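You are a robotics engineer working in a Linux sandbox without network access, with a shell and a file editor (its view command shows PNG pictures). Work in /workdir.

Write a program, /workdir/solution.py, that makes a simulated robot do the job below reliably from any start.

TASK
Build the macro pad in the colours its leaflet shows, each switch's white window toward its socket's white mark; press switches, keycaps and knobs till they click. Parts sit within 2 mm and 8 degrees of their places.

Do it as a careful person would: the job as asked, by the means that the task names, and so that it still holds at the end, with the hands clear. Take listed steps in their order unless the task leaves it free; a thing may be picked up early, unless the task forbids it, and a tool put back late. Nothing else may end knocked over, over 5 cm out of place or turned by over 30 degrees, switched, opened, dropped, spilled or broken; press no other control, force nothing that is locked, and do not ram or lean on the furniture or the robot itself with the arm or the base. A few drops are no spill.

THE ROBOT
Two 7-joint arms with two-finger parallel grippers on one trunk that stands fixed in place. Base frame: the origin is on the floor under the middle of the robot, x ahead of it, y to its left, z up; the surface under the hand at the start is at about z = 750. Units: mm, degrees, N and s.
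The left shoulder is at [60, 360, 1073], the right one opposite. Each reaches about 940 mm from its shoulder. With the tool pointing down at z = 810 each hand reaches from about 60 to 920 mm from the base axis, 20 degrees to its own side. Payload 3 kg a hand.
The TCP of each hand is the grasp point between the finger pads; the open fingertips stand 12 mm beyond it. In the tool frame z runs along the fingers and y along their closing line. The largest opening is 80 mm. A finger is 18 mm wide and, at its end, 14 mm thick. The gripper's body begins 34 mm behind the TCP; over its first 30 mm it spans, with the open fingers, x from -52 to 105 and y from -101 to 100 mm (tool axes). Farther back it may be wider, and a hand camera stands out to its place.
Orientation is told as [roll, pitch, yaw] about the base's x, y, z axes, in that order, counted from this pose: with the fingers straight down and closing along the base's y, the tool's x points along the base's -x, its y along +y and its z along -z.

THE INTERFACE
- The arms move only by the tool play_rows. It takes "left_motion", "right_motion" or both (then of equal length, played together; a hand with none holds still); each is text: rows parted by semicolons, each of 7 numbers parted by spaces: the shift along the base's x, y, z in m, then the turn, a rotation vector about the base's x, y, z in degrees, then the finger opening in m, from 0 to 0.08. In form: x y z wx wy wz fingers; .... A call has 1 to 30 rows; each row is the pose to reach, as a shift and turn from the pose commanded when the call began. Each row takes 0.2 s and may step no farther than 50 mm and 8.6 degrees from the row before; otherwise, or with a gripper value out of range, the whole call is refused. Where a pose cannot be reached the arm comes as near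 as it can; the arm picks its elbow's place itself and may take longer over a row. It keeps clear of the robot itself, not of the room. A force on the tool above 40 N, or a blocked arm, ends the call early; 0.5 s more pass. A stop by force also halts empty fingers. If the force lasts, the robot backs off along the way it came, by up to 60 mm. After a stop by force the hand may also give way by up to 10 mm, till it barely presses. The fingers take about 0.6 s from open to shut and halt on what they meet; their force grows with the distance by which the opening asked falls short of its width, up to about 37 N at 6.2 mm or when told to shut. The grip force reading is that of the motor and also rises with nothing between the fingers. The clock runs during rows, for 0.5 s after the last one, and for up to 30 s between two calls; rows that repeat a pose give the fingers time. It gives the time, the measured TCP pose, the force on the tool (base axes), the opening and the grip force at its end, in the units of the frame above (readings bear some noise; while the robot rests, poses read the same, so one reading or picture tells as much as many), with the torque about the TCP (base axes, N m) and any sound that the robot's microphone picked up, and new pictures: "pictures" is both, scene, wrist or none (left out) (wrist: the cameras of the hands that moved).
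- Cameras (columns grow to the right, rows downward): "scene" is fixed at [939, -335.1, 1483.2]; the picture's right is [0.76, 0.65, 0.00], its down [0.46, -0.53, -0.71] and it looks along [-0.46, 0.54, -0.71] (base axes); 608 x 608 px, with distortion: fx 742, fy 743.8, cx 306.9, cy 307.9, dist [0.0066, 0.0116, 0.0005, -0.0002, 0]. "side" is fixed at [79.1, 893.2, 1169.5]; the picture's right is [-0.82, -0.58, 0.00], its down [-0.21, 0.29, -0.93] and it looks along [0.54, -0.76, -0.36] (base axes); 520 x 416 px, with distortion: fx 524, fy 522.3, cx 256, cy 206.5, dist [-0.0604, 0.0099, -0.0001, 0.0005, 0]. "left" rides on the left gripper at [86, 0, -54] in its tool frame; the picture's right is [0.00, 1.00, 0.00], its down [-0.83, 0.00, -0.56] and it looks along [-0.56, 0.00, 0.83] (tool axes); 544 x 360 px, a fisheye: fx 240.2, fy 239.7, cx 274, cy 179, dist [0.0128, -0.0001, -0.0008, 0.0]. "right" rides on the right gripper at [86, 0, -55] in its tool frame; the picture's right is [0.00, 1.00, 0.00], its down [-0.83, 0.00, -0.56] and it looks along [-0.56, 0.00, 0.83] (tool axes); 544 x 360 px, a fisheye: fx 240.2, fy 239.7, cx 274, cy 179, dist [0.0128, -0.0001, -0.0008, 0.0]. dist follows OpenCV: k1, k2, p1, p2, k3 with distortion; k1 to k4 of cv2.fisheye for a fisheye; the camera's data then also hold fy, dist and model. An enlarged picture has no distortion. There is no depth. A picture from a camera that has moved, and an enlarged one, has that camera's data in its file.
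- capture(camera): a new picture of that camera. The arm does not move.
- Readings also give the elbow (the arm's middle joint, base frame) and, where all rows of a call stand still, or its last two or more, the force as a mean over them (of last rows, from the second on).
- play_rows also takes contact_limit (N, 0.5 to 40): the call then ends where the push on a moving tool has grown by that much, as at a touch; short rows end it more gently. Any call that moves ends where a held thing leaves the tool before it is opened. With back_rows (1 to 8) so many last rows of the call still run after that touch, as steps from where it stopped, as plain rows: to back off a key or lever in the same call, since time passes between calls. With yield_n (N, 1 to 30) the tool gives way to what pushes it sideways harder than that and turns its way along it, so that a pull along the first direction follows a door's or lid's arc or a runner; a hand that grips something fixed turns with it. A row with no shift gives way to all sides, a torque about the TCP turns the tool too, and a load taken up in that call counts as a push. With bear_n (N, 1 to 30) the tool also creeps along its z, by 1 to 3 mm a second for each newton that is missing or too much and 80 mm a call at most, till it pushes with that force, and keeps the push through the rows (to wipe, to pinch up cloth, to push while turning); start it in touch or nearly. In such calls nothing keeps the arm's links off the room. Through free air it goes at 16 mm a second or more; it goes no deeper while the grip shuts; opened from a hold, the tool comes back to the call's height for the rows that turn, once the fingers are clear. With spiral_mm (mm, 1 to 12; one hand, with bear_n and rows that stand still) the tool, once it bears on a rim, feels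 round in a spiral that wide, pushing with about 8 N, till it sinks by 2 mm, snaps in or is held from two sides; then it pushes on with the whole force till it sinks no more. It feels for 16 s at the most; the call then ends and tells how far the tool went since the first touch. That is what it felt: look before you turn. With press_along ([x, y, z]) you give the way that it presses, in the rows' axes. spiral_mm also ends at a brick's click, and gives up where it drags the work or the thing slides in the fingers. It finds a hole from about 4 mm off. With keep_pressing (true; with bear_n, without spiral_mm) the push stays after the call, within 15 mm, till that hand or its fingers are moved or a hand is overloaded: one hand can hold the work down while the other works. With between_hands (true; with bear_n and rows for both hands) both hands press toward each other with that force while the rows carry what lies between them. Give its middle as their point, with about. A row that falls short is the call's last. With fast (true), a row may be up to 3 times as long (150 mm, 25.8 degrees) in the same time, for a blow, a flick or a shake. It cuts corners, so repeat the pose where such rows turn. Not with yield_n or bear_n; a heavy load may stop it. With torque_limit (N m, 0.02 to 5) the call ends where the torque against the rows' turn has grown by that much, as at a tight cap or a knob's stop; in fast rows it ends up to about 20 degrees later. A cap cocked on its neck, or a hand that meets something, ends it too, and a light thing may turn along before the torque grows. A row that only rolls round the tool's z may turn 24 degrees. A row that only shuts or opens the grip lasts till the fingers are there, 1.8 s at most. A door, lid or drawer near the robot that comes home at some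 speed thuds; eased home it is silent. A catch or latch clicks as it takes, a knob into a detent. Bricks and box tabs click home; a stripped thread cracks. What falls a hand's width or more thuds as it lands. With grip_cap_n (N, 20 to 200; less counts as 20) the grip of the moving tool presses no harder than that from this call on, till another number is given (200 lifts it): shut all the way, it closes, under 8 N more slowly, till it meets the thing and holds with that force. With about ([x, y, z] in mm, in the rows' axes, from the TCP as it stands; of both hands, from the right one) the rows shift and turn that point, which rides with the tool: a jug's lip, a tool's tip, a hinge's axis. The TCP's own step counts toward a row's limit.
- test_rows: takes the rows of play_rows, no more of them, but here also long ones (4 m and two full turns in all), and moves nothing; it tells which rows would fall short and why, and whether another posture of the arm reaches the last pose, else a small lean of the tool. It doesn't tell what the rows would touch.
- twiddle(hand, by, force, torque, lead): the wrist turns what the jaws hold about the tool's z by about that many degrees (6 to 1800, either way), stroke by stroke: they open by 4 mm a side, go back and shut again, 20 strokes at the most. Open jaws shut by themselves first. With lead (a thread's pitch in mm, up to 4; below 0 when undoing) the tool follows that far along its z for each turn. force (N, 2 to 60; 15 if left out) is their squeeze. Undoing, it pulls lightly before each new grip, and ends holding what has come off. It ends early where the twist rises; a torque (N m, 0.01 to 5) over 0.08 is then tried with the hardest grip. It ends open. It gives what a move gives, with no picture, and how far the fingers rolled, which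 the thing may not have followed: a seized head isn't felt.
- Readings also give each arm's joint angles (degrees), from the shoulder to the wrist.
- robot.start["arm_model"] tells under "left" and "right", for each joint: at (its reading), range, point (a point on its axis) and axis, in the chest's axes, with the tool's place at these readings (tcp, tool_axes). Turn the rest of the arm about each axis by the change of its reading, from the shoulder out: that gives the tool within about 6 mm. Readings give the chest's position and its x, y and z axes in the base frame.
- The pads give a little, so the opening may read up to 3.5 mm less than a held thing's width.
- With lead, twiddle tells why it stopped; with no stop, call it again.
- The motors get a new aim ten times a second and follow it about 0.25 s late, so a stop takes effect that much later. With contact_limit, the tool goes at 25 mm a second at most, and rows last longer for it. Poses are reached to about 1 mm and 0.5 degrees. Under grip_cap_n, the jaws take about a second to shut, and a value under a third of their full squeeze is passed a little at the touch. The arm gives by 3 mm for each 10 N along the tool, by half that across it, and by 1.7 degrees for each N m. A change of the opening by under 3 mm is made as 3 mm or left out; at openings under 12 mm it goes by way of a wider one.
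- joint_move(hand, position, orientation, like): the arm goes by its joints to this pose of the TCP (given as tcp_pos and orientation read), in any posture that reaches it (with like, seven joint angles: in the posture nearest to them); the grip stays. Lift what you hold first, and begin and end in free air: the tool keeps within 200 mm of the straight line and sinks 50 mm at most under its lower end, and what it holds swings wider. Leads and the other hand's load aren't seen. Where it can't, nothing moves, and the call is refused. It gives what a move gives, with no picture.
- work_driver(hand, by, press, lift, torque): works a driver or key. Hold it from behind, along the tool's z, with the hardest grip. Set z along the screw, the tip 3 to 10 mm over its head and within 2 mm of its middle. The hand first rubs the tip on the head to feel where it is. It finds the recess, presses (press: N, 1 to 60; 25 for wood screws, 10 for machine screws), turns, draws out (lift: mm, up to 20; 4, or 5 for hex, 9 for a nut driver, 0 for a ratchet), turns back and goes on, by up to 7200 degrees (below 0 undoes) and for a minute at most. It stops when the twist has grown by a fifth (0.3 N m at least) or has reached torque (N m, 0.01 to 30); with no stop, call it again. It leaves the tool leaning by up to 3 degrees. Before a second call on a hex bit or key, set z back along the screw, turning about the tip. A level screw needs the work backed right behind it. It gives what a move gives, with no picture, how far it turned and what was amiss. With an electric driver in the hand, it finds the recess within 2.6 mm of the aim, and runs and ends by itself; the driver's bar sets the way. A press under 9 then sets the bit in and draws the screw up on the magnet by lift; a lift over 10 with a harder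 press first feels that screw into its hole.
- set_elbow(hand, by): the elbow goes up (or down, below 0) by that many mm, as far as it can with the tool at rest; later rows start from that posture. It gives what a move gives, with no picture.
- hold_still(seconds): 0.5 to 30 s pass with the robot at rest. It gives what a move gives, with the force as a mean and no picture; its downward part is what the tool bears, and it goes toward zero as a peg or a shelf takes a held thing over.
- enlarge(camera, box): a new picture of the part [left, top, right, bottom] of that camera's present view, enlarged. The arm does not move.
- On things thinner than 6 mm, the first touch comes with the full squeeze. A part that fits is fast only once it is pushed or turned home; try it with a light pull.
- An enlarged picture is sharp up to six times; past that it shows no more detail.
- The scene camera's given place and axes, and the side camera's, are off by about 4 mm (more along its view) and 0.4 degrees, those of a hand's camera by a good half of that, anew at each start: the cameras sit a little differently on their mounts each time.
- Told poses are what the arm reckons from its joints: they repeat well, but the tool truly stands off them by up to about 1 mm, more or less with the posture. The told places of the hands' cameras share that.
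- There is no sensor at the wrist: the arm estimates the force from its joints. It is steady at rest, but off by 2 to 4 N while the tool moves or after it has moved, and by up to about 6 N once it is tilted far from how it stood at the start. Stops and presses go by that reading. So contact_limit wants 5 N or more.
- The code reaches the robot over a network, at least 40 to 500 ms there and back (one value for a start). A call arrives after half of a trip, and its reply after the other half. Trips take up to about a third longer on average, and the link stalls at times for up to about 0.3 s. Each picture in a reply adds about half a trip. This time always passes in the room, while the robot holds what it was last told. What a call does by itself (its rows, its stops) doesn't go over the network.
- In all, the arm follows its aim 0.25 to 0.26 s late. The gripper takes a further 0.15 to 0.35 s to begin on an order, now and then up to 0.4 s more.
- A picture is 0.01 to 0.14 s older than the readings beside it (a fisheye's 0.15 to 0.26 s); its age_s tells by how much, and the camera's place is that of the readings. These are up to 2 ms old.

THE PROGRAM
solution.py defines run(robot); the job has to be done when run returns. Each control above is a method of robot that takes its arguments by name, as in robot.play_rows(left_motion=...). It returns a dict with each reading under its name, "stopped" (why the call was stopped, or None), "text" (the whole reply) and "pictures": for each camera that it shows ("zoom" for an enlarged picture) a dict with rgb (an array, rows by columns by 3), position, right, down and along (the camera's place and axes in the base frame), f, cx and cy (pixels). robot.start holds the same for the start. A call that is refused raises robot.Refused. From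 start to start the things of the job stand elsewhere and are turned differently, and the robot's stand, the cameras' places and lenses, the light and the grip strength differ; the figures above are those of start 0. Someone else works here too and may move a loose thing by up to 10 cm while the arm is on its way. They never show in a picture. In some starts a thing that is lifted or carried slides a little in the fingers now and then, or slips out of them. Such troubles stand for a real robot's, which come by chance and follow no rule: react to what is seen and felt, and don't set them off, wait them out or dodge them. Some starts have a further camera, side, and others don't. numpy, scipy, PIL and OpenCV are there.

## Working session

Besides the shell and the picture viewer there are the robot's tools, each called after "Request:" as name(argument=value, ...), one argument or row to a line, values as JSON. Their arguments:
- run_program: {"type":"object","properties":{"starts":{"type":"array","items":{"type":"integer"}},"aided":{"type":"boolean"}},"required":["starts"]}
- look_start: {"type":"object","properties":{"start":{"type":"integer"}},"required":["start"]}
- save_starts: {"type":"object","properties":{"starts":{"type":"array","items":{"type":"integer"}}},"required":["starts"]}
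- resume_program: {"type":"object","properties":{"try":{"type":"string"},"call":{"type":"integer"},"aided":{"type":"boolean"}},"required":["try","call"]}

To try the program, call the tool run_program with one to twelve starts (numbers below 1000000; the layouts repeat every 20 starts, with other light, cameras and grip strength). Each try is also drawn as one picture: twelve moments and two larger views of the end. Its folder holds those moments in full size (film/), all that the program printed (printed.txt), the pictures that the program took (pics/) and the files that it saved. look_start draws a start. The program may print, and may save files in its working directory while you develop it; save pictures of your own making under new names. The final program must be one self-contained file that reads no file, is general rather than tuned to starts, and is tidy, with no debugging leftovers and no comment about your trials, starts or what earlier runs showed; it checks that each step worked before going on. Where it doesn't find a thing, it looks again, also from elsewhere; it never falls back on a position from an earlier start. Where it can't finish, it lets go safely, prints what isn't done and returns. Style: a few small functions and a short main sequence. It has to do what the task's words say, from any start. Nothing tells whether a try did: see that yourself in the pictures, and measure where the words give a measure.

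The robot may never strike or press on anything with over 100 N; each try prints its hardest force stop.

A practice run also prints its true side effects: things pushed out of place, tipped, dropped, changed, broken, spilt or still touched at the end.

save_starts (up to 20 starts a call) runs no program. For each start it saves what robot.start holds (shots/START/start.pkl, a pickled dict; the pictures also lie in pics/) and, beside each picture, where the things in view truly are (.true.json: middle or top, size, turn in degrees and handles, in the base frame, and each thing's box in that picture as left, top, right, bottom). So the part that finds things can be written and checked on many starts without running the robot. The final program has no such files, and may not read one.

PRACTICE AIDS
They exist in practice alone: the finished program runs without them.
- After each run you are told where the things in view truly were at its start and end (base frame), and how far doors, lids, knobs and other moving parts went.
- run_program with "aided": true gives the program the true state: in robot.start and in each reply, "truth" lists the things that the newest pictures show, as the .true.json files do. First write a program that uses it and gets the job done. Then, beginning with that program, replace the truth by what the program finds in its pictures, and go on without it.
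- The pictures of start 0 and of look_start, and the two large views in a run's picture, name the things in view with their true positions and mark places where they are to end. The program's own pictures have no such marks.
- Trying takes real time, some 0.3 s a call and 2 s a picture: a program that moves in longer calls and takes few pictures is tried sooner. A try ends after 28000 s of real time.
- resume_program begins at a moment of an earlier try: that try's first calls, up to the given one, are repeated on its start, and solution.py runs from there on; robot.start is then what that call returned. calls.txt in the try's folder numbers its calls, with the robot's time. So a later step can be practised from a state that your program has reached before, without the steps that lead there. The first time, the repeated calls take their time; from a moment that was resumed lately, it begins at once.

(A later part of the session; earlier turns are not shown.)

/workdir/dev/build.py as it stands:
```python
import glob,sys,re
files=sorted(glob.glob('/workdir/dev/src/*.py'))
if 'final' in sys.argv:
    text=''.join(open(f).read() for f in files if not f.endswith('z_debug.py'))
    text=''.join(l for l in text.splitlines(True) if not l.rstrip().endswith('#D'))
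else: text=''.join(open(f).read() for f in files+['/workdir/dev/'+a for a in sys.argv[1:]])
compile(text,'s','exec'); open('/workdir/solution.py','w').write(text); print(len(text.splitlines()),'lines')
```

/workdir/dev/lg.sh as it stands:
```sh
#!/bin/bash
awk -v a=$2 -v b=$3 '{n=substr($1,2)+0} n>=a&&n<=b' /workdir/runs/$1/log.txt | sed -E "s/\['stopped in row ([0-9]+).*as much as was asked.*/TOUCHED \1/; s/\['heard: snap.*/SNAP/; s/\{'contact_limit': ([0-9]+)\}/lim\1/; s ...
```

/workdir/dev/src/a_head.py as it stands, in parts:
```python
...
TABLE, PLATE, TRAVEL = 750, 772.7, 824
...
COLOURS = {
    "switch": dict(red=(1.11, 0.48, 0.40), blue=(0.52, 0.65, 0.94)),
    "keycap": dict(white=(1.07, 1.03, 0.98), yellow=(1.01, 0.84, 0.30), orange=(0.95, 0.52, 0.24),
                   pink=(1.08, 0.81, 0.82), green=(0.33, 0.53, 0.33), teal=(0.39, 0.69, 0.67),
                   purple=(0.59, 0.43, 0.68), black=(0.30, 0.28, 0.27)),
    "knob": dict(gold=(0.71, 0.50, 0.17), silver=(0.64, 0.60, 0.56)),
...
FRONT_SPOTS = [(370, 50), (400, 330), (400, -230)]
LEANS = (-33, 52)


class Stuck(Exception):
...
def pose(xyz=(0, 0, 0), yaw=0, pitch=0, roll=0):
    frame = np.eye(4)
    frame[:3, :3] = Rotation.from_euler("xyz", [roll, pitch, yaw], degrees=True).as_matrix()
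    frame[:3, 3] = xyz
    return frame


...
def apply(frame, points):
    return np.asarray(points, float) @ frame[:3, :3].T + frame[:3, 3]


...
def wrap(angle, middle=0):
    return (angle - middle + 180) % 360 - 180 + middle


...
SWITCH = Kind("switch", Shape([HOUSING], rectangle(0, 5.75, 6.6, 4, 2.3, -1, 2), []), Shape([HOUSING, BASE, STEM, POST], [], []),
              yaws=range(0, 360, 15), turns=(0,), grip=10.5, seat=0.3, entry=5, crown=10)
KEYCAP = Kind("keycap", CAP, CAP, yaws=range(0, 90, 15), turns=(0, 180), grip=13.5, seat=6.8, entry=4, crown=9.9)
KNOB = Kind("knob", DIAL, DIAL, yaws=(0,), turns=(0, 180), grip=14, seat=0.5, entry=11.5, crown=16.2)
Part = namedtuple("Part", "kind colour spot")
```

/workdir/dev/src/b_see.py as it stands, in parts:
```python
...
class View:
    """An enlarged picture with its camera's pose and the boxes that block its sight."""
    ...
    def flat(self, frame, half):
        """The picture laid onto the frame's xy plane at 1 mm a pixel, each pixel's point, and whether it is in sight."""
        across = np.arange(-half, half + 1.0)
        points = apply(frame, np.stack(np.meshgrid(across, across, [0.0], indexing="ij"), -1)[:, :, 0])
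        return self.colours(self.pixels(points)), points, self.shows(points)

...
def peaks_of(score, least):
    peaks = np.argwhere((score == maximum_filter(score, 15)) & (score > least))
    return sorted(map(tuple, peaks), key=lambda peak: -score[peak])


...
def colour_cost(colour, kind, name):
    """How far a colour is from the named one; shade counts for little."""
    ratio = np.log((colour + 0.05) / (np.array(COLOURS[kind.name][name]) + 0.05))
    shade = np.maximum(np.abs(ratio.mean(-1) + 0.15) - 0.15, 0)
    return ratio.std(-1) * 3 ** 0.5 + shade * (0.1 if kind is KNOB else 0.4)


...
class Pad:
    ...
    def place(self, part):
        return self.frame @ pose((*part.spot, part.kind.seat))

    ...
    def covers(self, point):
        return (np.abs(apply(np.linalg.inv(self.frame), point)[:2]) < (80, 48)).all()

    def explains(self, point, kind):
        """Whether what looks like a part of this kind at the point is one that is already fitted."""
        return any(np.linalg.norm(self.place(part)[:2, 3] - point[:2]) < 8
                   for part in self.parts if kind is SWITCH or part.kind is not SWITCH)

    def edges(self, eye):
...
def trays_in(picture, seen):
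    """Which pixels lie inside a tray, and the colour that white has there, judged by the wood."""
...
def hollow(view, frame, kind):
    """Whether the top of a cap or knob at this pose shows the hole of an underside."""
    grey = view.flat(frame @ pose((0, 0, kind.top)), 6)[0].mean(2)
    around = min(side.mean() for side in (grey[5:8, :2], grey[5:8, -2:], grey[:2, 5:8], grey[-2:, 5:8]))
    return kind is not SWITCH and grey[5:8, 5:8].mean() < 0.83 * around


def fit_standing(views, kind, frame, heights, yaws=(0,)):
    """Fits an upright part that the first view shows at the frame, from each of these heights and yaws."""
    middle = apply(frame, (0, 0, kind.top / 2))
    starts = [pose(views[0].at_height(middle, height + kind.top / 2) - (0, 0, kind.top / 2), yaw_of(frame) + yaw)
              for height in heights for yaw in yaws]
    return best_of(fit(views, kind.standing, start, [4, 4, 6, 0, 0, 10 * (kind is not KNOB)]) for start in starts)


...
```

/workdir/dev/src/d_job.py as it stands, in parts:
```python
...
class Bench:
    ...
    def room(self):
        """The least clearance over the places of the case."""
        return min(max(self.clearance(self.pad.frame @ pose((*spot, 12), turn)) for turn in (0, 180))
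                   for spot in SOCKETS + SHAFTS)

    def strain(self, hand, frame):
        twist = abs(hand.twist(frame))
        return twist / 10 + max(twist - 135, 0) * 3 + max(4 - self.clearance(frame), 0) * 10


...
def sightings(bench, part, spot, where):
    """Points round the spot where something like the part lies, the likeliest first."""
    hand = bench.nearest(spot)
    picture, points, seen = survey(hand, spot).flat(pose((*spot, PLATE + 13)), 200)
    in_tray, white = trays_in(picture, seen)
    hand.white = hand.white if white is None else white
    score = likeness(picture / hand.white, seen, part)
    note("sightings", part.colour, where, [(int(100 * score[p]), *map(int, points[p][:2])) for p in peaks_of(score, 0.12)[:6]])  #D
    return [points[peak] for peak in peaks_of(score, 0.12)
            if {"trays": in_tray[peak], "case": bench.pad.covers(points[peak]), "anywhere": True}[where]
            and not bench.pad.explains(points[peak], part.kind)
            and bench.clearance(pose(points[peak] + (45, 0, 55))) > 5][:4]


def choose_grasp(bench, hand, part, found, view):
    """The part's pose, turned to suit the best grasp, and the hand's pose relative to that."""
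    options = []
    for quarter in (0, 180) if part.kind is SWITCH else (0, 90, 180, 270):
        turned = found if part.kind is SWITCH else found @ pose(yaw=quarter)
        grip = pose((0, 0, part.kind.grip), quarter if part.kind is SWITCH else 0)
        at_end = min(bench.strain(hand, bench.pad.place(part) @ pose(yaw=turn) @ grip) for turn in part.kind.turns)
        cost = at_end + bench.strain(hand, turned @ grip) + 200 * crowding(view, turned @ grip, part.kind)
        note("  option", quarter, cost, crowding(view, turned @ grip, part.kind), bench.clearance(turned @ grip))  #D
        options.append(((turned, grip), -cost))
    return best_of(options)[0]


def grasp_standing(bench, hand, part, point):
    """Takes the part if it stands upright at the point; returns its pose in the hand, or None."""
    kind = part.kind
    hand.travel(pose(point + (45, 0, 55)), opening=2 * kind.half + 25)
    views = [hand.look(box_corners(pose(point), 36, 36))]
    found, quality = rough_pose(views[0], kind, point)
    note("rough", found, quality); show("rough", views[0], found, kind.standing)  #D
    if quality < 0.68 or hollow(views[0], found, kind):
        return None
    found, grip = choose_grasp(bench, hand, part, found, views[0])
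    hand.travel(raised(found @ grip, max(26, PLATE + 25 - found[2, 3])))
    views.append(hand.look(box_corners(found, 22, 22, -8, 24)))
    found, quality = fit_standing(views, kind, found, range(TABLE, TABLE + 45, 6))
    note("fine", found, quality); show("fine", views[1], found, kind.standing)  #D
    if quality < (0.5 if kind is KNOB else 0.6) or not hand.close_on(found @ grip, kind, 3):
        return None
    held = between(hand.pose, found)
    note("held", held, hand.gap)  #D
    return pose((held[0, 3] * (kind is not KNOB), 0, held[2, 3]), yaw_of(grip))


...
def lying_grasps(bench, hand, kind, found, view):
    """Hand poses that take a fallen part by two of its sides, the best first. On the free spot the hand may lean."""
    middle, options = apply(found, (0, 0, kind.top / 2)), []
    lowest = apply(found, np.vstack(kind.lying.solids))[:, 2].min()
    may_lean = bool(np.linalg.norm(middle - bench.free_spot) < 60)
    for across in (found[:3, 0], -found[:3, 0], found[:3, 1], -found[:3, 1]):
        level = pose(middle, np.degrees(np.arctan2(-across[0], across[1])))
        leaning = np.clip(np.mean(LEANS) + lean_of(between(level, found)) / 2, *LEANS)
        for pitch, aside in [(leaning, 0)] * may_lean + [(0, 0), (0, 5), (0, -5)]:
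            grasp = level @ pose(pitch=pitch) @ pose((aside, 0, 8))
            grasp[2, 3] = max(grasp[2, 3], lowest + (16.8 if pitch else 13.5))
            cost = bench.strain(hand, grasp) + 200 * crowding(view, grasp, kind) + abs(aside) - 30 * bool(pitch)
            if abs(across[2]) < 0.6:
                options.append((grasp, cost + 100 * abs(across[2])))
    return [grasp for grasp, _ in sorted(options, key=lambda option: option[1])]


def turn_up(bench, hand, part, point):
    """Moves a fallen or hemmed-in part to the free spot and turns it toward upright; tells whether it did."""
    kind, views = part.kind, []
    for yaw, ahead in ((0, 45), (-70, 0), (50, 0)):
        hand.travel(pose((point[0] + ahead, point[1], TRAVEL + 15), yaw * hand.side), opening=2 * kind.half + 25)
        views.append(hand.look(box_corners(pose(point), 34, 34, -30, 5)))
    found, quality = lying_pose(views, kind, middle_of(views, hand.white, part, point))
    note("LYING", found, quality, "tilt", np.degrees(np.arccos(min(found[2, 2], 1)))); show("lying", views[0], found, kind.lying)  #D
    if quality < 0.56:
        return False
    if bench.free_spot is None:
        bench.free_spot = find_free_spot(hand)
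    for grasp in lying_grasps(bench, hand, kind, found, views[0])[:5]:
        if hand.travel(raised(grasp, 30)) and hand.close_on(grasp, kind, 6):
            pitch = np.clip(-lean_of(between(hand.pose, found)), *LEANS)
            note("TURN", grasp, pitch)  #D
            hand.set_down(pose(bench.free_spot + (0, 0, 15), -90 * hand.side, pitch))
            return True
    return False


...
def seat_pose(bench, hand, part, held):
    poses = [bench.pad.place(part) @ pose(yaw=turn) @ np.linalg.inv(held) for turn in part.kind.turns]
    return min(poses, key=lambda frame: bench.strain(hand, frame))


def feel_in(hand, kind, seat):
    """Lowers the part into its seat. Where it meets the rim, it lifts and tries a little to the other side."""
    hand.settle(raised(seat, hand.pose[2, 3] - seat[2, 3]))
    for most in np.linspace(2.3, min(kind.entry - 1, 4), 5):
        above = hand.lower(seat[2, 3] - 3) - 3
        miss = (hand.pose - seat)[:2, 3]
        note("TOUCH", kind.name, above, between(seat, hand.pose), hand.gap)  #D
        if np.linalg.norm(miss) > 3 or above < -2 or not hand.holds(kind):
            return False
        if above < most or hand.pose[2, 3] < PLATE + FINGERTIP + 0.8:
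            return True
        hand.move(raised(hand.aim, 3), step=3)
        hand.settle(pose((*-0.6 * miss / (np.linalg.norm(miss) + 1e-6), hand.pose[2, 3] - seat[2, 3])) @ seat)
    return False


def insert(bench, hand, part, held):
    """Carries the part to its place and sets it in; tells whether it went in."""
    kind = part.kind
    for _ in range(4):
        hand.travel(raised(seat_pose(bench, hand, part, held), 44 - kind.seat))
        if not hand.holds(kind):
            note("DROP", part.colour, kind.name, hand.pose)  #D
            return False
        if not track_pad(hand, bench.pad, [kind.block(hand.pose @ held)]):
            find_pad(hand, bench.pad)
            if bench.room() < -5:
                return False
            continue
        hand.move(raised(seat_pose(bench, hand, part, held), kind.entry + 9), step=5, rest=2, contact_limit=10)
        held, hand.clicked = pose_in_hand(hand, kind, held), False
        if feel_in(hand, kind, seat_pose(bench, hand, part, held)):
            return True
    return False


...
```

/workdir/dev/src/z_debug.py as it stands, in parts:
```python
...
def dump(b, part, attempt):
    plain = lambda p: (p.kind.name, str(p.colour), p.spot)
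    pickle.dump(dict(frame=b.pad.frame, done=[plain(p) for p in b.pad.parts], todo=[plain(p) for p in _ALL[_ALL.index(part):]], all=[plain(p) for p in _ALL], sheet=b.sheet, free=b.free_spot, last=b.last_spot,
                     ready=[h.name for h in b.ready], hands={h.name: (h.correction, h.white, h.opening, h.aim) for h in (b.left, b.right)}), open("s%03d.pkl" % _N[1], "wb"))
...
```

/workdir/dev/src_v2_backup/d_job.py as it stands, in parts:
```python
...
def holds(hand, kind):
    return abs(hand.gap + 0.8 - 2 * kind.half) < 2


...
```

View /workdir/dev/m.png

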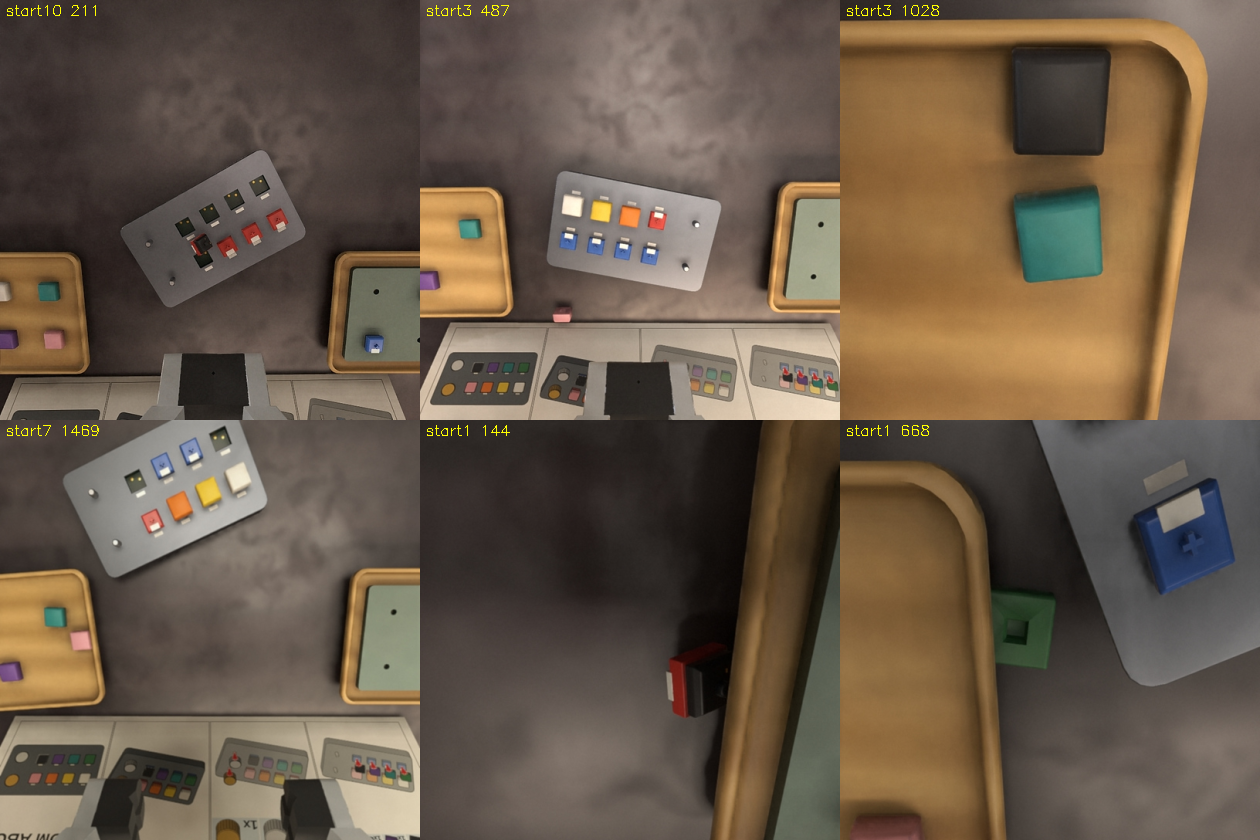

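```bash
cd /workdir && dev/lg.sh 021_start3 1023 1096 150 | grep -E "option|TOUCHED|BLOCKED|fine|LYING"; grep -h "option" runs/017_start14/log.txt | sed -n 17,44p | cut -c1-50 | paste - - - -
```

```text
#1028   option 0 242.0 0.43 37.86
#1028   option 90 131.94 0.6 33.55
#1028   option 180 89.11 0.43 37.86
#1028   option 270 131.95 0.6 79.2
#1031 fine [573.42 -57.28 775.04|r0.0 p0.0 y-83.8] 0.94
#1034. l [573.5 -57.4 796.7|r-0.2 p0.1 y-84.0] err [-0.84 -0.34  7.38] gap 20.9 F [0.6, 1.8, 0.0] lim7 TOUCHED 6
#1034 BLOCKED 8.16
#1039   option 0 130.48 0.59 79.16
#1039   option 90 237.11 0.41 37.84
#1039   option 180 130.4 0.59 33.54
#1039   option 270 85.39 0.41 37.84
#1042 fine [573.3 -57.45 775.09|r0.0 p0.0 y-83.8] 0.9
#1045. l [573.5 -58.2 796.7|r0.0 p-0.1 y-83.5] err [ 0.1  -0.4   8.02] gap 20.9 F [1.6, 0.7, -0.5] lim7 TOUCHED 6
#1045 BLOCKED 8.11
#1052   option 0 129.72 0.59 79.22
#1052   option 90 236.61 0.41 37.89
#1052   option 180 129.66 0.59 33.59
#1052   option 270 84.63 0.41 37.89
#1055 fine [573.46 -57.64 775.02|r0.0 p0.0 y-83.8] 0.91
#1059. l [573.9 -58.4 796.8|r0.0 p0.0 y-83.9] err [-0.07  0.32  8.41] gap 20.9 F [2.0, 0.5, 0.2] lim7 TOUCHED 6
#1059 BLOCKED 8.28
#1066 LYING [573.42 -57.36 774.67|r0.1 p4.4 y-83.5] 0.85 tilt 4.39
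#1070. l [572.9 -52.6 797.0|r0.3 p0.2 y-83.6] err [0.01 0.17 9.02] gap 24.0 F [2.0, 1.9, 0.0] lim7 TOUCHED 5
#1070 BLOCKED 9.21
#1075. l [574.1 -62.6 796.7|r-0.2 p0.2 y-83.6] err [0.07 0.11 8.42] gap 24.0 F [2.2, 1.3, -1.6] lim7 TOUCHED 6
#1075 BLOCKED 8.91
#1081. l [573.9 -57.8 796.7|r-0.1 p-0.3 y-83.6] err [0.08 0.08 8.63] gap 24.0 F [1.6, 0.5, 0.6] lim7 TOUCHED 5
#1081 BLOCKED 8.91
#1088. l [573.9 -56.7 793.5|r0.0 p0.2 y-173.3] err [0.42 0.41 6.04] gap 24.0 F [1.1, 0.8, -1.0] lim7 TOUCHED 7
#1088 BLOCKED 5.71
#1094. l [573.3 -58.2 793.5|r0.0 p0.0 y6.6] err [-0.16 -0.46  5.52] gap 23.8 F [2.7, 1.2, 0.3] lim7 TOUCHED 7
#1094 BLOCKED 5.71
#226   option 0 37.02 0.17 49.62	#226   option 90 12.18 0.00 45.29	#226   option 180 112.11 0.17 49.62	#226   option 270 7.31 0.00 91.19
#255   option 0 6.41 0.00 46.10	#255   option 90 3.71 0.00 4.53	#255   option 180 50.66 0.00 0.20	#255   option 270 55.91 0.00 4.53
#278   option 0 10.75 0.03 100.00	#278   option 90 22.00 0.05 100.00	#278   option 180 48.89 0.03 100.00	#278   option 270 14.83 0.05 100.00
#303   option 0 30.44 0.12 39.24	#303   option 90 89.65 0.12 -2.32	#303   option 180 141.20 0.12 -6.65	#303   option 270 175.00 0.12 -2.32
#328   option 0 16.07 0.05 69.97	#328   option 90 4.64 0.00 100.00	#328   option 180 23.41 0.05 69.97	#328   option 270 40.15 0.00 69.99
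#352   option 0 63.55 0.28 91.60	#352   option 90 41.81 0.20 50.03	#352   option 180 67.35 0.28 45.70	#352   option 270 134.03 0.20 50.03
#378   option 0 7.02 0.00 45.73	#378   option 90 9.32 0.03 4.16	#378   option 180 54.04 0.00 -0.17	#378   option 270 77.70 0.03 4.16
```

```bash
cd /workdir/dev && cat > t_col.py <<'EOF'
import pickle,glob,re,os,sys
from multiprocessing import Pool
def note(*a): pass
exec(open('src/a_head.py').read()+open('src/b_see.py').read())
cv2.setNumThreads(1); np.set_printoptions(suppress=True,linewidth=200,precision=2)
num=lambda s:[float(x) for x in re.findall(r'-?\d+\.?\d*',s)]
def load(d,n):
    p=pickle.load(open('%s/v%03d.pkl'%(d,n),'rb')); v=View.__new__(View); v.rgb=cv2.imdecode(p['rgb'],1)[...,::-1].astype(np.float32)
    v.focal,v.centre,v.told,v.blocks,v.hand,v.name,v.pose=p['focal'],p['centre'],p['told'],p['blocks'],p['hand'],p['name'],p['pose']; return v
K=dict(switch=SWITCH,keycap=KEYCAP,knob=KNOB)
def job(d):
    out=[]; white={}
    for l in open(d+'/log.txt'):
        w=l.split(); n=int(w[0][1:])
        if w[1]=='=====': part=Part(K[w[3]],w[2],(0,0))
        if w[1]=='sightings':
            v=load(d,n); pic,_,seen=v.flat(pose((*v.hand[:2,3],PLATE+13)),200); wh=trays_in(pic,seen)[1]
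            if wh is not None: white[v.name]=wh
        if w[1] in('rough','LYING') and os.path.exists(d+'/v%03d.pkl'%n):
            x=num(' '.join(w[2:])); v=load(d,n)
            if x[6]<(.68 if w[1]=='rough' else .5) or v.name not in white: continue
            f=pose(x[:3],x[5],x[4],x[3]); pic,_,seen=v.flat(pose(apply(f,(0,0,part.kind.top/2))),7)
            out.append((d[8:],n,w[1],part.kind.name,part.colour,x[6],x[:3],(pic/white[v.name]).reshape(-1,3)))
    return out
if __name__=='__main__':
    R=sum(Pool(2).map(job,sorted(glob.glob('../runs/010_*')+glob.glob('../runs/017_*')+glob.glob('../runs/021_*'))),[]); pickle.dump(R,open('cols.pkl','wb')); print(len(R))
EOF
python t_col.py && cat > t_col2.py <<'EOF'
from t_col import *
R=pickle.load(open('cols.pkl','rb')); S={}; W={}
ALL=[(K[k],n) for k in COLOURS for n in COLOURS[k]]
def share(px,kind,name):
    c=colour_cost(px,kind,name); rivals=[colour_cost(px,kind,n) for n in COLOURS[kind.name]]
    return ((c<.3)&(c<=np.min(rivals,0))).mean()
for d,n,t,k,c,q,p,px in R:
    if d[:3]!='021' and t=='rough':
        S.setdefault((k,c),[]).append(share(px,K[k],c))
        for kk,nn in ALL:
            if (kk.name,nn)!=(k,c): W.setdefault((kk.name,nn),{}).setdefault(c+k[:2],[]).append(share(px,kk,nn))
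for k in S: print(k,np.percentile(S[k],[0,10,50]),{c:round(float(max(v)),2) for c,v in W[k].items() if max(v)>.1})
print(' '.join('%s#%d %s%s q%d %.2f;'%(d[9:],n,c,k[:2],100*q,share(px,K[k],c)) for d,n,t,k,c,q,p,px in R if d[:3]=='021' and t=='LYING' and q>.555 and not(c in('teal','pink') and n>1100)))
EOF
python t_col2.py
```

```text
543
('switch', 'red') [0.02 0.07 0.28] {'orangeke': 0.3}
('switch', 'blue') [0.   0.06 0.44] {'tealke': 0.31}
('keycap', 'white') [0.3  0.83 1.  ] {'redsw': 0.12, 'bluesw': 0.12, 'blackke': 0.25, 'silverkn': 0.27}
('keycap', 'yellow') [0.93 0.95 1.  ] {'goldkn': 0.82}
('keycap', 'orange') [0.84 0.89 1.  ] {'goldkn': 0.63}
('keycap', 'pink') [0.66 0.8  1.  ] {'redsw': 0.12, 'whiteke': 0.64}
('keycap', 'green') [0.99 1.   1.  ] {'tealke': 0.21}
('keycap', 'teal') [0.63 0.89 1.  ] {'bluesw': 0.26}
('keycap', 'purple') [0.96 1.   1.  ] {}
('keycap', 'black') [0.74 0.94 1.  ] {'silverkn': 0.99}
('knob', 'gold') [0.99 0.99 1.  ] {'yellowke': 1.0, 'orangeke': 1.0}
('knob', 'silver') [0.98 0.99 0.99] {'redsw': 0.12, 'bluesw': 0.12, 'whiteke': 1.0, 'pinkke': 1.0, 'greenke': 0.17, 'blackke': 1.0}
1#344 bluesw q64 0.71; 1#393 bluesw q67 0.25; 1#414 bluesw q68 0.31; 1#520 yellowke q72 0.80; 1#539 yellowke q79 0.86; 1#560 yellowke q75 0.94; 1#812 tealke q70 0.36; 1#961 goldkn q56 0.88; 1#983 goldkn q59 0.96; 1#1004 goldkn q64 0.94; 1#1025 goldkn q62 0.94; 1#1104 silverkn q61 0.89; 1#1230 silverkn q66 0.89; 1#1327 silverkn q69 0.78; 1#1392 silverkn q56 0.98; 1#1400 silverkn q56 1.00; 1#1413 silverkn q71 0.91; 1#1437 silverkn q74 1.00; 1#1452 silverkn q64 1.00; 1#1467 silverkn q76 1.00; 1#1519 silverkn q62 1.00; 1#1569 silverkn q59 0.99; 1#1698 silverkn q75 1.00; 1#1822 silverkn q56 1.00; 1#1855 silverkn q65 1.00; 1#1870 silverkn q56 1.00; 1#1885 silverkn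 q70 1.00; 1#1911 silverkn q61 1.00; 1#1932 silverkn q56 0.99; 10#136 redsw q70 0.03; 10#181 redsw q66 0.01; 10#362 bluesw q80 0.38; 10#380 bluesw q68 0.36; 10#424 bluesw q68 0.32; 10#444 bluesw q71 0.10; 10#471 bluesw q67 0.37; 10#728 bluesw q56 0.15; 3#146 redsw q79 0.17; 3#169 redsw q73 0.42; 3#316 bluesw q76 0.42; 3#334 bluesw q82 0.35; 3#515 pinkke q62 0.00; 3#530 pinkke q68 0.00; 3#566 pinkke q56 0.84; 3#579 pinkke q65 0.30; 3#625 pinkke q59 0.00; 3#642 pinkke q56 0.13; 3#650 pinkke q57 0.02; 3#665 pinkke q63 0.00; 3#695 pinkke q73 0.01; 3#715 pinkke q73 0.00; 3#734 pinkke q62 1.00; 3#749 pinkke q65 0.94; 3#762 pinkke q57 0.95; 3#793 pinkke q59 0.00; 3#847 pinkke q60 0.24; 3#862 pinkke q69 0.45; 3#886 pinkke q66 0.93; 3#937 greenke q60 0.89; 3#981 greenke q74 0.88; 3#1066 tealke q85 0.97; 3#1814 purpleke q83 0.86; 3#1867 purpleke q82 0.84; 7#146 bluesw q74 0.11; 7#391 bluesw q75 0.09; 7#555 bluesw q75 0.57; 7#618 bluesw q73 0.31; 7#637 bluesw q75 0.35; 7#664 bluesw q81 0.24; 7#689 bluesw q63 0.45; 7#740 bluesw q62 0.00; 7#794 bluesw q69 0.34; 7#841 bluesw q62 0.00; 7#920 bluesw q62 0.00; 7#988 bluesw q63 0.00; 7#1089 yellowke q80 0.76;
```

```bash
cd /workdir/dev && cat > t_col2.py <<'EOF'
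from t_col import *
R=pickle.load(open('cols.pkl','rb'))
for nm,fn in (('mean',lambda px:px.mean(0)),('median',lambda px:np.median(px,0))):
    S={}; bad=[]
    for d,n,t,k,c,q,p,px in R:
        col=fn(px); C={m:float(colour_cost(col,K[k],m)) for m in COLOURS[k]}; o=min(v for m,v in C.items() if m!=c)
        if d[:3]!='021' and t=='rough': S.setdefault(c,[]).append((C[c],o-C[c]))
        elif q>.555 and (o<C[c] or C[c]>.35): bad.append('%s#%d %s%s%s %.2f/%.2f'%(d[9:],n,t[0],c,k[:2],C[c],o))
    print(nm,{c:(round(max(a for a,b in v),2),round(min(b for a,b in v),2)) for c,v in S.items()}); print('; '.join(bad)[:1800])
EOF
python t_col2.py
```

```text
mean {'red': (0.23, 0.95), 'blue': (0.3, 0.79), 'white': (0.18, -0.02), 'yellow': (0.11, 0.16), 'orange': (0.17, 0.24), 'pink': (0.28, 0.12), 'green': (0.13, 0.23), 'teal': (0.24, 0.07), 'purple': (0.11, 0.23), 'black': (0.17, 0.05), 'gold': (0.17, 0.56), 'silver': (0.1, 0.73)}
1#393 Lbluesw 0.48/0.89; 10#136 Lredsw 0.77/1.07; 10#171 rredsw 0.69/0.80; 10#181 Lredsw 0.82/0.85; 10#196 rredsw 0.69/0.79; 3#515 Lpinkke 0.48/0.49; 3#530 Lpinkke 0.50/0.51; 3#611 rpinkke 0.82/0.74; 3#625 Lpinkke 0.49/0.50; 3#634 rpinkke 0.51/0.51; 3#642 Lpinkke 0.48/0.48; 3#650 Lpinkke 0.48/0.48; 3#665 Lpinkke 0.55/0.56; 3#682 rpinkke 0.38/0.39; 3#695 Lpinkke 0.46/0.47; 3#702 rpinkke 0.41/0.43; 3#715 Lpinkke 0.54/0.55; 3#793 Lpinkke 0.49/0.42; 3#847 Lpinkke 0.40/0.29; 3#862 Lpinkke 0.31/0.30; 7#146 Lbluesw 0.41/1.30; 7#391 Lbluesw 0.46/1.33; 7#618 Lbluesw 0.41/0.95; 7#740 Lbluesw 0.43/1.22; 7#841 Lbluesw 0.49/1.25; 7#912 rbluesw 0.53/1.23; 7#920 Lbluesw 0.50/1.24; 7#980 rbluesw 0.47/1.18; 7#988 Lbluesw 0.45/1.19; 7#1042 rwhiteke 0.22/0.21; 7#1253 rpinkke 0.74/0.48; 7#1326 rpinkke 0.54/0.47; 7#1536 rpinkke 0.73/0.49; 7#1598 rpinkke 0.73/0.49; 7#1744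 Lpinkke 0.46/0.43; 7#1752 Lpinkke 0.38/0.47; 7#1860 rpinkke 0.65/0.43
median {'red': (0.51, 1.11), 'blue': (0.49, 1.02), 'white': (0.17, -0.02), 'yellow': (0.13, 0.14), 'orange': (0.18, 0.23), 'pink': (0.28, 0.13), 'green': (0.12, 0.25), 'teal': (0.23, 0.08), 'purple': (0.14, 0.23), 'black': (0.16, 0.06), 'gold': (0.18, 0.55), 'silver': (0.11, 0.73)}
1#54 rredsw 0.49/1.61; 1#104 rredsw 0.49/1.61; 1#260 rbluesw 0.46/1.49; 1#287 rbluesw 0.44/1.47; 1#393 Lbluesw 0.62/0.84; 1#414 Lbluesw 0.66/0.79; 10#50 rredsw 0.41/1.53; 10#69 rredsw 0.37/1.49; 10#136 Lredsw 0.96/0.94; 10#171 rredsw 0.88/0.73; 10#181 Lredsw 0.94/0.84; 10#196 rredsw 0.77/0.68; 10#263 rbluesw 0.38/1.41; 10#380 Lbluesw 0.49/0.82; 10#424 Lbluesw 0.59/0.85; 10#444 Lbluesw 0.35/1.43; 10#728 Lbluesw 0.50/0.95; 3#27 rredsw 0.42/1.54; 3#93 rredsw 0.43/1.55; 3#211 rbluesw 0.35/1.38; 3#253 rbluesw 0.37/1.40; 3#316 Lbluesw 0.41/0.93; 3#334 Lbluesw 0.68/0.83; 3#515 Lpinkke 0.48/0.49; 3#530 Lpinkke 0.50/0.51; 3#611 rpinkke 1.00/0.72; 3#625 Lpinkke 0.49/0.50; 3#634 rpinkke 0.65/0.54; 3#642 Lpinkke 0.50/0.50; 3#650 Lpinkke 0.62/0.52; 3#665 Lpinkke 0.54/0.55; 3#682 rpinkke 0.37/0.39; 3#695 Lpinkke 0.47/0.48; 3#702 rpinkke 0.41/0.42; 3#715 Lpinkke 0.55/0.56; 3#793 Lpinkke 0.47/0.41; 3#847 Lpinkke 0.49/0.45; 3#862 Lpinkke 0.31/0.30; 7#50 rredsw 0.47/1.59; 7#76 rredsw 0.47/1.59; 7#123 rbluesw 0.41/1.44; 7#146 Lbluesw 0.71/1.14; 7#276 rbluesw 0.42/1.45; 7#391 Lbluesw 0.75/1.22; 7#507 rbluesw 0.42/1.45; 7#618 Lbluesw 0.51/0.95; 7#664 Lbluesw 0.47/1.49; 7#740 Lbluesw 0.43/1.24; 7#841 Lbluesw 0.50/1.27; 7#912 rbluesw 0.53/1.25; 7#920 Lbluesw 0.51/1.28; 7#980 rbluesw 0.47/1.18; 7#988 Lbluesw 0.47/1.24; 7#1042 rwhiteke 0.21/0.21; 7#1253 rpinkke 1.01/0.56; 7#1326 rpinkke 0.95/0.52; 7#1536 rpinkke 0.98/0.55; 7#1598 rpinkke 1.00/0.55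; 7#1731 Lpinkke 0.25/0.25; 7#1744 Lpinkke 0.41/0.44; 7#1860 rpinkke 0.91/0.46
```

```bash
cd /workdir/dev && cat > t_twist.py <<'EOF'
from t_col import *
T={'l':[], 'r':[]}; B=[]
for d in glob.glob('../runs/010_*')+glob.glob('../runs/017_*')+glob.glob('../runs/021_*'):
    for l in open(d+'/log.txt'):
        w=l.split()
        if w[1]=='.':
            x=num(l.split('[')[1]); s=1 if w[2]=='l' else -1
            tw=wrap(x[5]-np.degrees(np.arctan2(x[1]-360*s,x[0]-60))+45*s)*s
            if abs(x[4])<5 and x[2]<850 and x[0]>300: (B if 'at its end' in l else T[w[2]]).append(round(tw))
for k in T: print(k,sorted(set(T[k]))[:12],sorted(set(T[k]))[-12:])
print(sorted(set(B)))
EOF
python t_twist.py; python - <<'EOF'
import pickle
s=pickle.load(open('/workdir/shots/0/start.pkl','rb'))
for j in s['arm_model']['left'].get('joints',s['arm_model']['left']): print(j)
EOF
```

```text
l [-163, -162, -160, -141, -130, -129, -128, -126, -125, -124, -122, -108] [141, 142, 143, 144, 145, 146, 147, 148, 149, 150, 151, 152]
r [-144, -113, -112, -106, -105, -104, -103, -93, -90, -89, -83, -76] [126, 127, 130, 131, 132, 135, 136, 138, 139, 141, 143, 162]
[-164, -163, -162, -161, -160, -159, -158, -144, 32, 33]
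at
range
point
axis
slides
tcp
tool_axes
```

```bash
cd /workdir/dev && python - <<'EOF'
def rep(a,b):
    global s
    assert s.count(a)==1,a
    s=s.replace(a,b)
p='src/b_see.py'; s=open(p).read()
rep('''        """Whether what looks like a part of this kind at the point is one that is already fitted."""
        return any(np.linalg.norm(self.place(part)[:2, 3] - point[:2]) < 8
                   for part in self.parts if kind is SWITCH or part.kind is not SWITCH)
''','''        """Whether what looks like a loose part of this kind at the point belongs to the case or is fitted to it."""
        fitted = [self.place(part)[:2, 3] for part in self.parts if kind is SWITCH or part.kind is not SWITCH]
        return self.covers(point) and (point[2] < PLATE - 3 or any(np.hypot(*xy - point[:2]) < 8 for xy in fitted))
''')
rep('''def fit_standing(''','''def coloured(view, white, frame, part, tolerance):
    """Whether what is at this pose has the part's colour."""
    colour = view.flat(pose(apply(frame, (0, 0, part.kind.top / 2))), 7)[0].mean((0, 1)) / white
    least = min(colour_cost(colour, part.kind, name) for name in COLOURS[part.kind.name])
    return colour_cost(colour, part.kind, part.colour) < min(least + 0.08, tolerance)


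def fit_standing(''')
open(p,'w').write(s)

p='src/d_job.py'; s=open(p).read()
rep('''    return [points[peak] for peak in peaks_of(score, 0.12)
            if {"trays": in_tray[peak], "case": bench.pad.covers(points[peak]), "anywhere": True}[where]
''','''    return [points[peak] for peak in peaks_of(score, 0.12 if where == "trays" else 0.05)
            if {"trays": in_tray[peak], "case": bench.pad.covers(points[peak]), "anywhere": points[peak][0] > 270}[where]
''')
rep("for p in peaks_of(score, 0.12)[:6]])  #D","for p in peaks_of(score, 0.05)[:6]])  #D")
rep('''    """The part's pose, turned to suit the best grasp, and the hand's pose relative to that."""
    options = []
''','''    """The part's pose, turned to suit the best grasp, and the hand's pose relative to that; None if there is none."""
    options = [(None, -2000)]
''')
rep('''    if quality < 0.68 or hollow(views[0], found, kind):
        return None
    found, grip = choose_grasp(bench, hand, part, found, views[0])
''','''    if (quality < (0.58 if kind is KNOB else 0.68) or hollow(views[0], found, kind)
            or bench.pad.explains(found[:3, 3], kind) or not coloured(views[0], hand.white, found, part, 0.4)):
        note("REFUSED", hollow(views[0], found, kind), bench.pad.explains(found[:3, 3], kind), coloured(views[0], hand.white, found, part, 0.4)) if quality > 0.68 else 0  #D
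        return None
    found, grip = choose_grasp(bench, hand, part, found, views[0])
    if grip is None:
        return None
''')
rep("options = [(None, -2000)]","options = [((found, None), -2000)]")
rep("max(twist - 135, 0) * 3 + max(4","max(twist - 135, 0) * 3 + 2000 * (twist > 157) + max(4")
rep('''    if quality < 0.56:
        return False
''','''    if (quality < 0.56 or bench.pad.explains(apply(found, (0, 0, kind.top / 2)), kind)
            or not coloured(views[0], hand.white, found, part, 0.9 if kind is SWITCH else 0.4)):
        return False
''')
rep("            if abs(across[2]) < 0.6:\n","            if abs(across[2]) < 0.75 and cost < 2000:\n")
rep("(0, 0, 15), -90 * hand.side, pitch))","(0, 0, 15), -55 * hand.side, pitch))")
rep("if np.linalg.norm(miss) > 3 or above < -2 or not hand.holds(kind):","if np.linalg.norm(miss) > 3 or not -2 < above < 13 or not hand.holds(kind):")
open(p,'w').write(s)
EOF
grep -n "def strain" -A4 src/d_job.py; sed -i 's/    elif k==.FAILED.: out.append(.FAILED.)/    elif k in("FAILED","REFUSED"): out.append(k+("".join(x[0] for x in w[2:]) if k=="REFUSED" else ""))/' rec.py; python build.py
```

```text
30:    def strain(self, hand, frame):
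31-        twist = abs(hand.twist(frame))
32-        return twist / 10 + max(twist - 135, 0) * 3 + 2000 * (twist > 157) + max(4 - self.clearance(frame), 0) * 10
33-
34-
1002 lines
```

```bash
cd /workdir/dev && python - <<'EOF'
def rep(a,b):
    global s
    assert s.count(a)==1,a
    s=s.replace(a,b)
p='src/d_job.py'; s=open(p).read()
rep("            if bench.room() < -5:\n","            if bench.room() < -5 or bench.strain(hand, seat_pose(bench, hand, part, held)) > OUT_OF_RANGE:\n")
rep("2000 * (twist > 157)","OUT_OF_RANGE * (twist > 157)")
rep("options = [((found, None), -2000)]","options = [((found, None), -OUT_OF_RANGE)]")
rep("cost < 2000:","cost < OUT_OF_RANGE:")
open(p,'w').write(s)
p='src/a_head.py'; s=open(p).read()
rep("LEANS = (-33, 52)\n","LEANS = (-33, 52)\nOUT_OF_RANGE = 2000\n")
open(p,'w').write(s)
EOF
python build.py
```

```text
1003 lines
```

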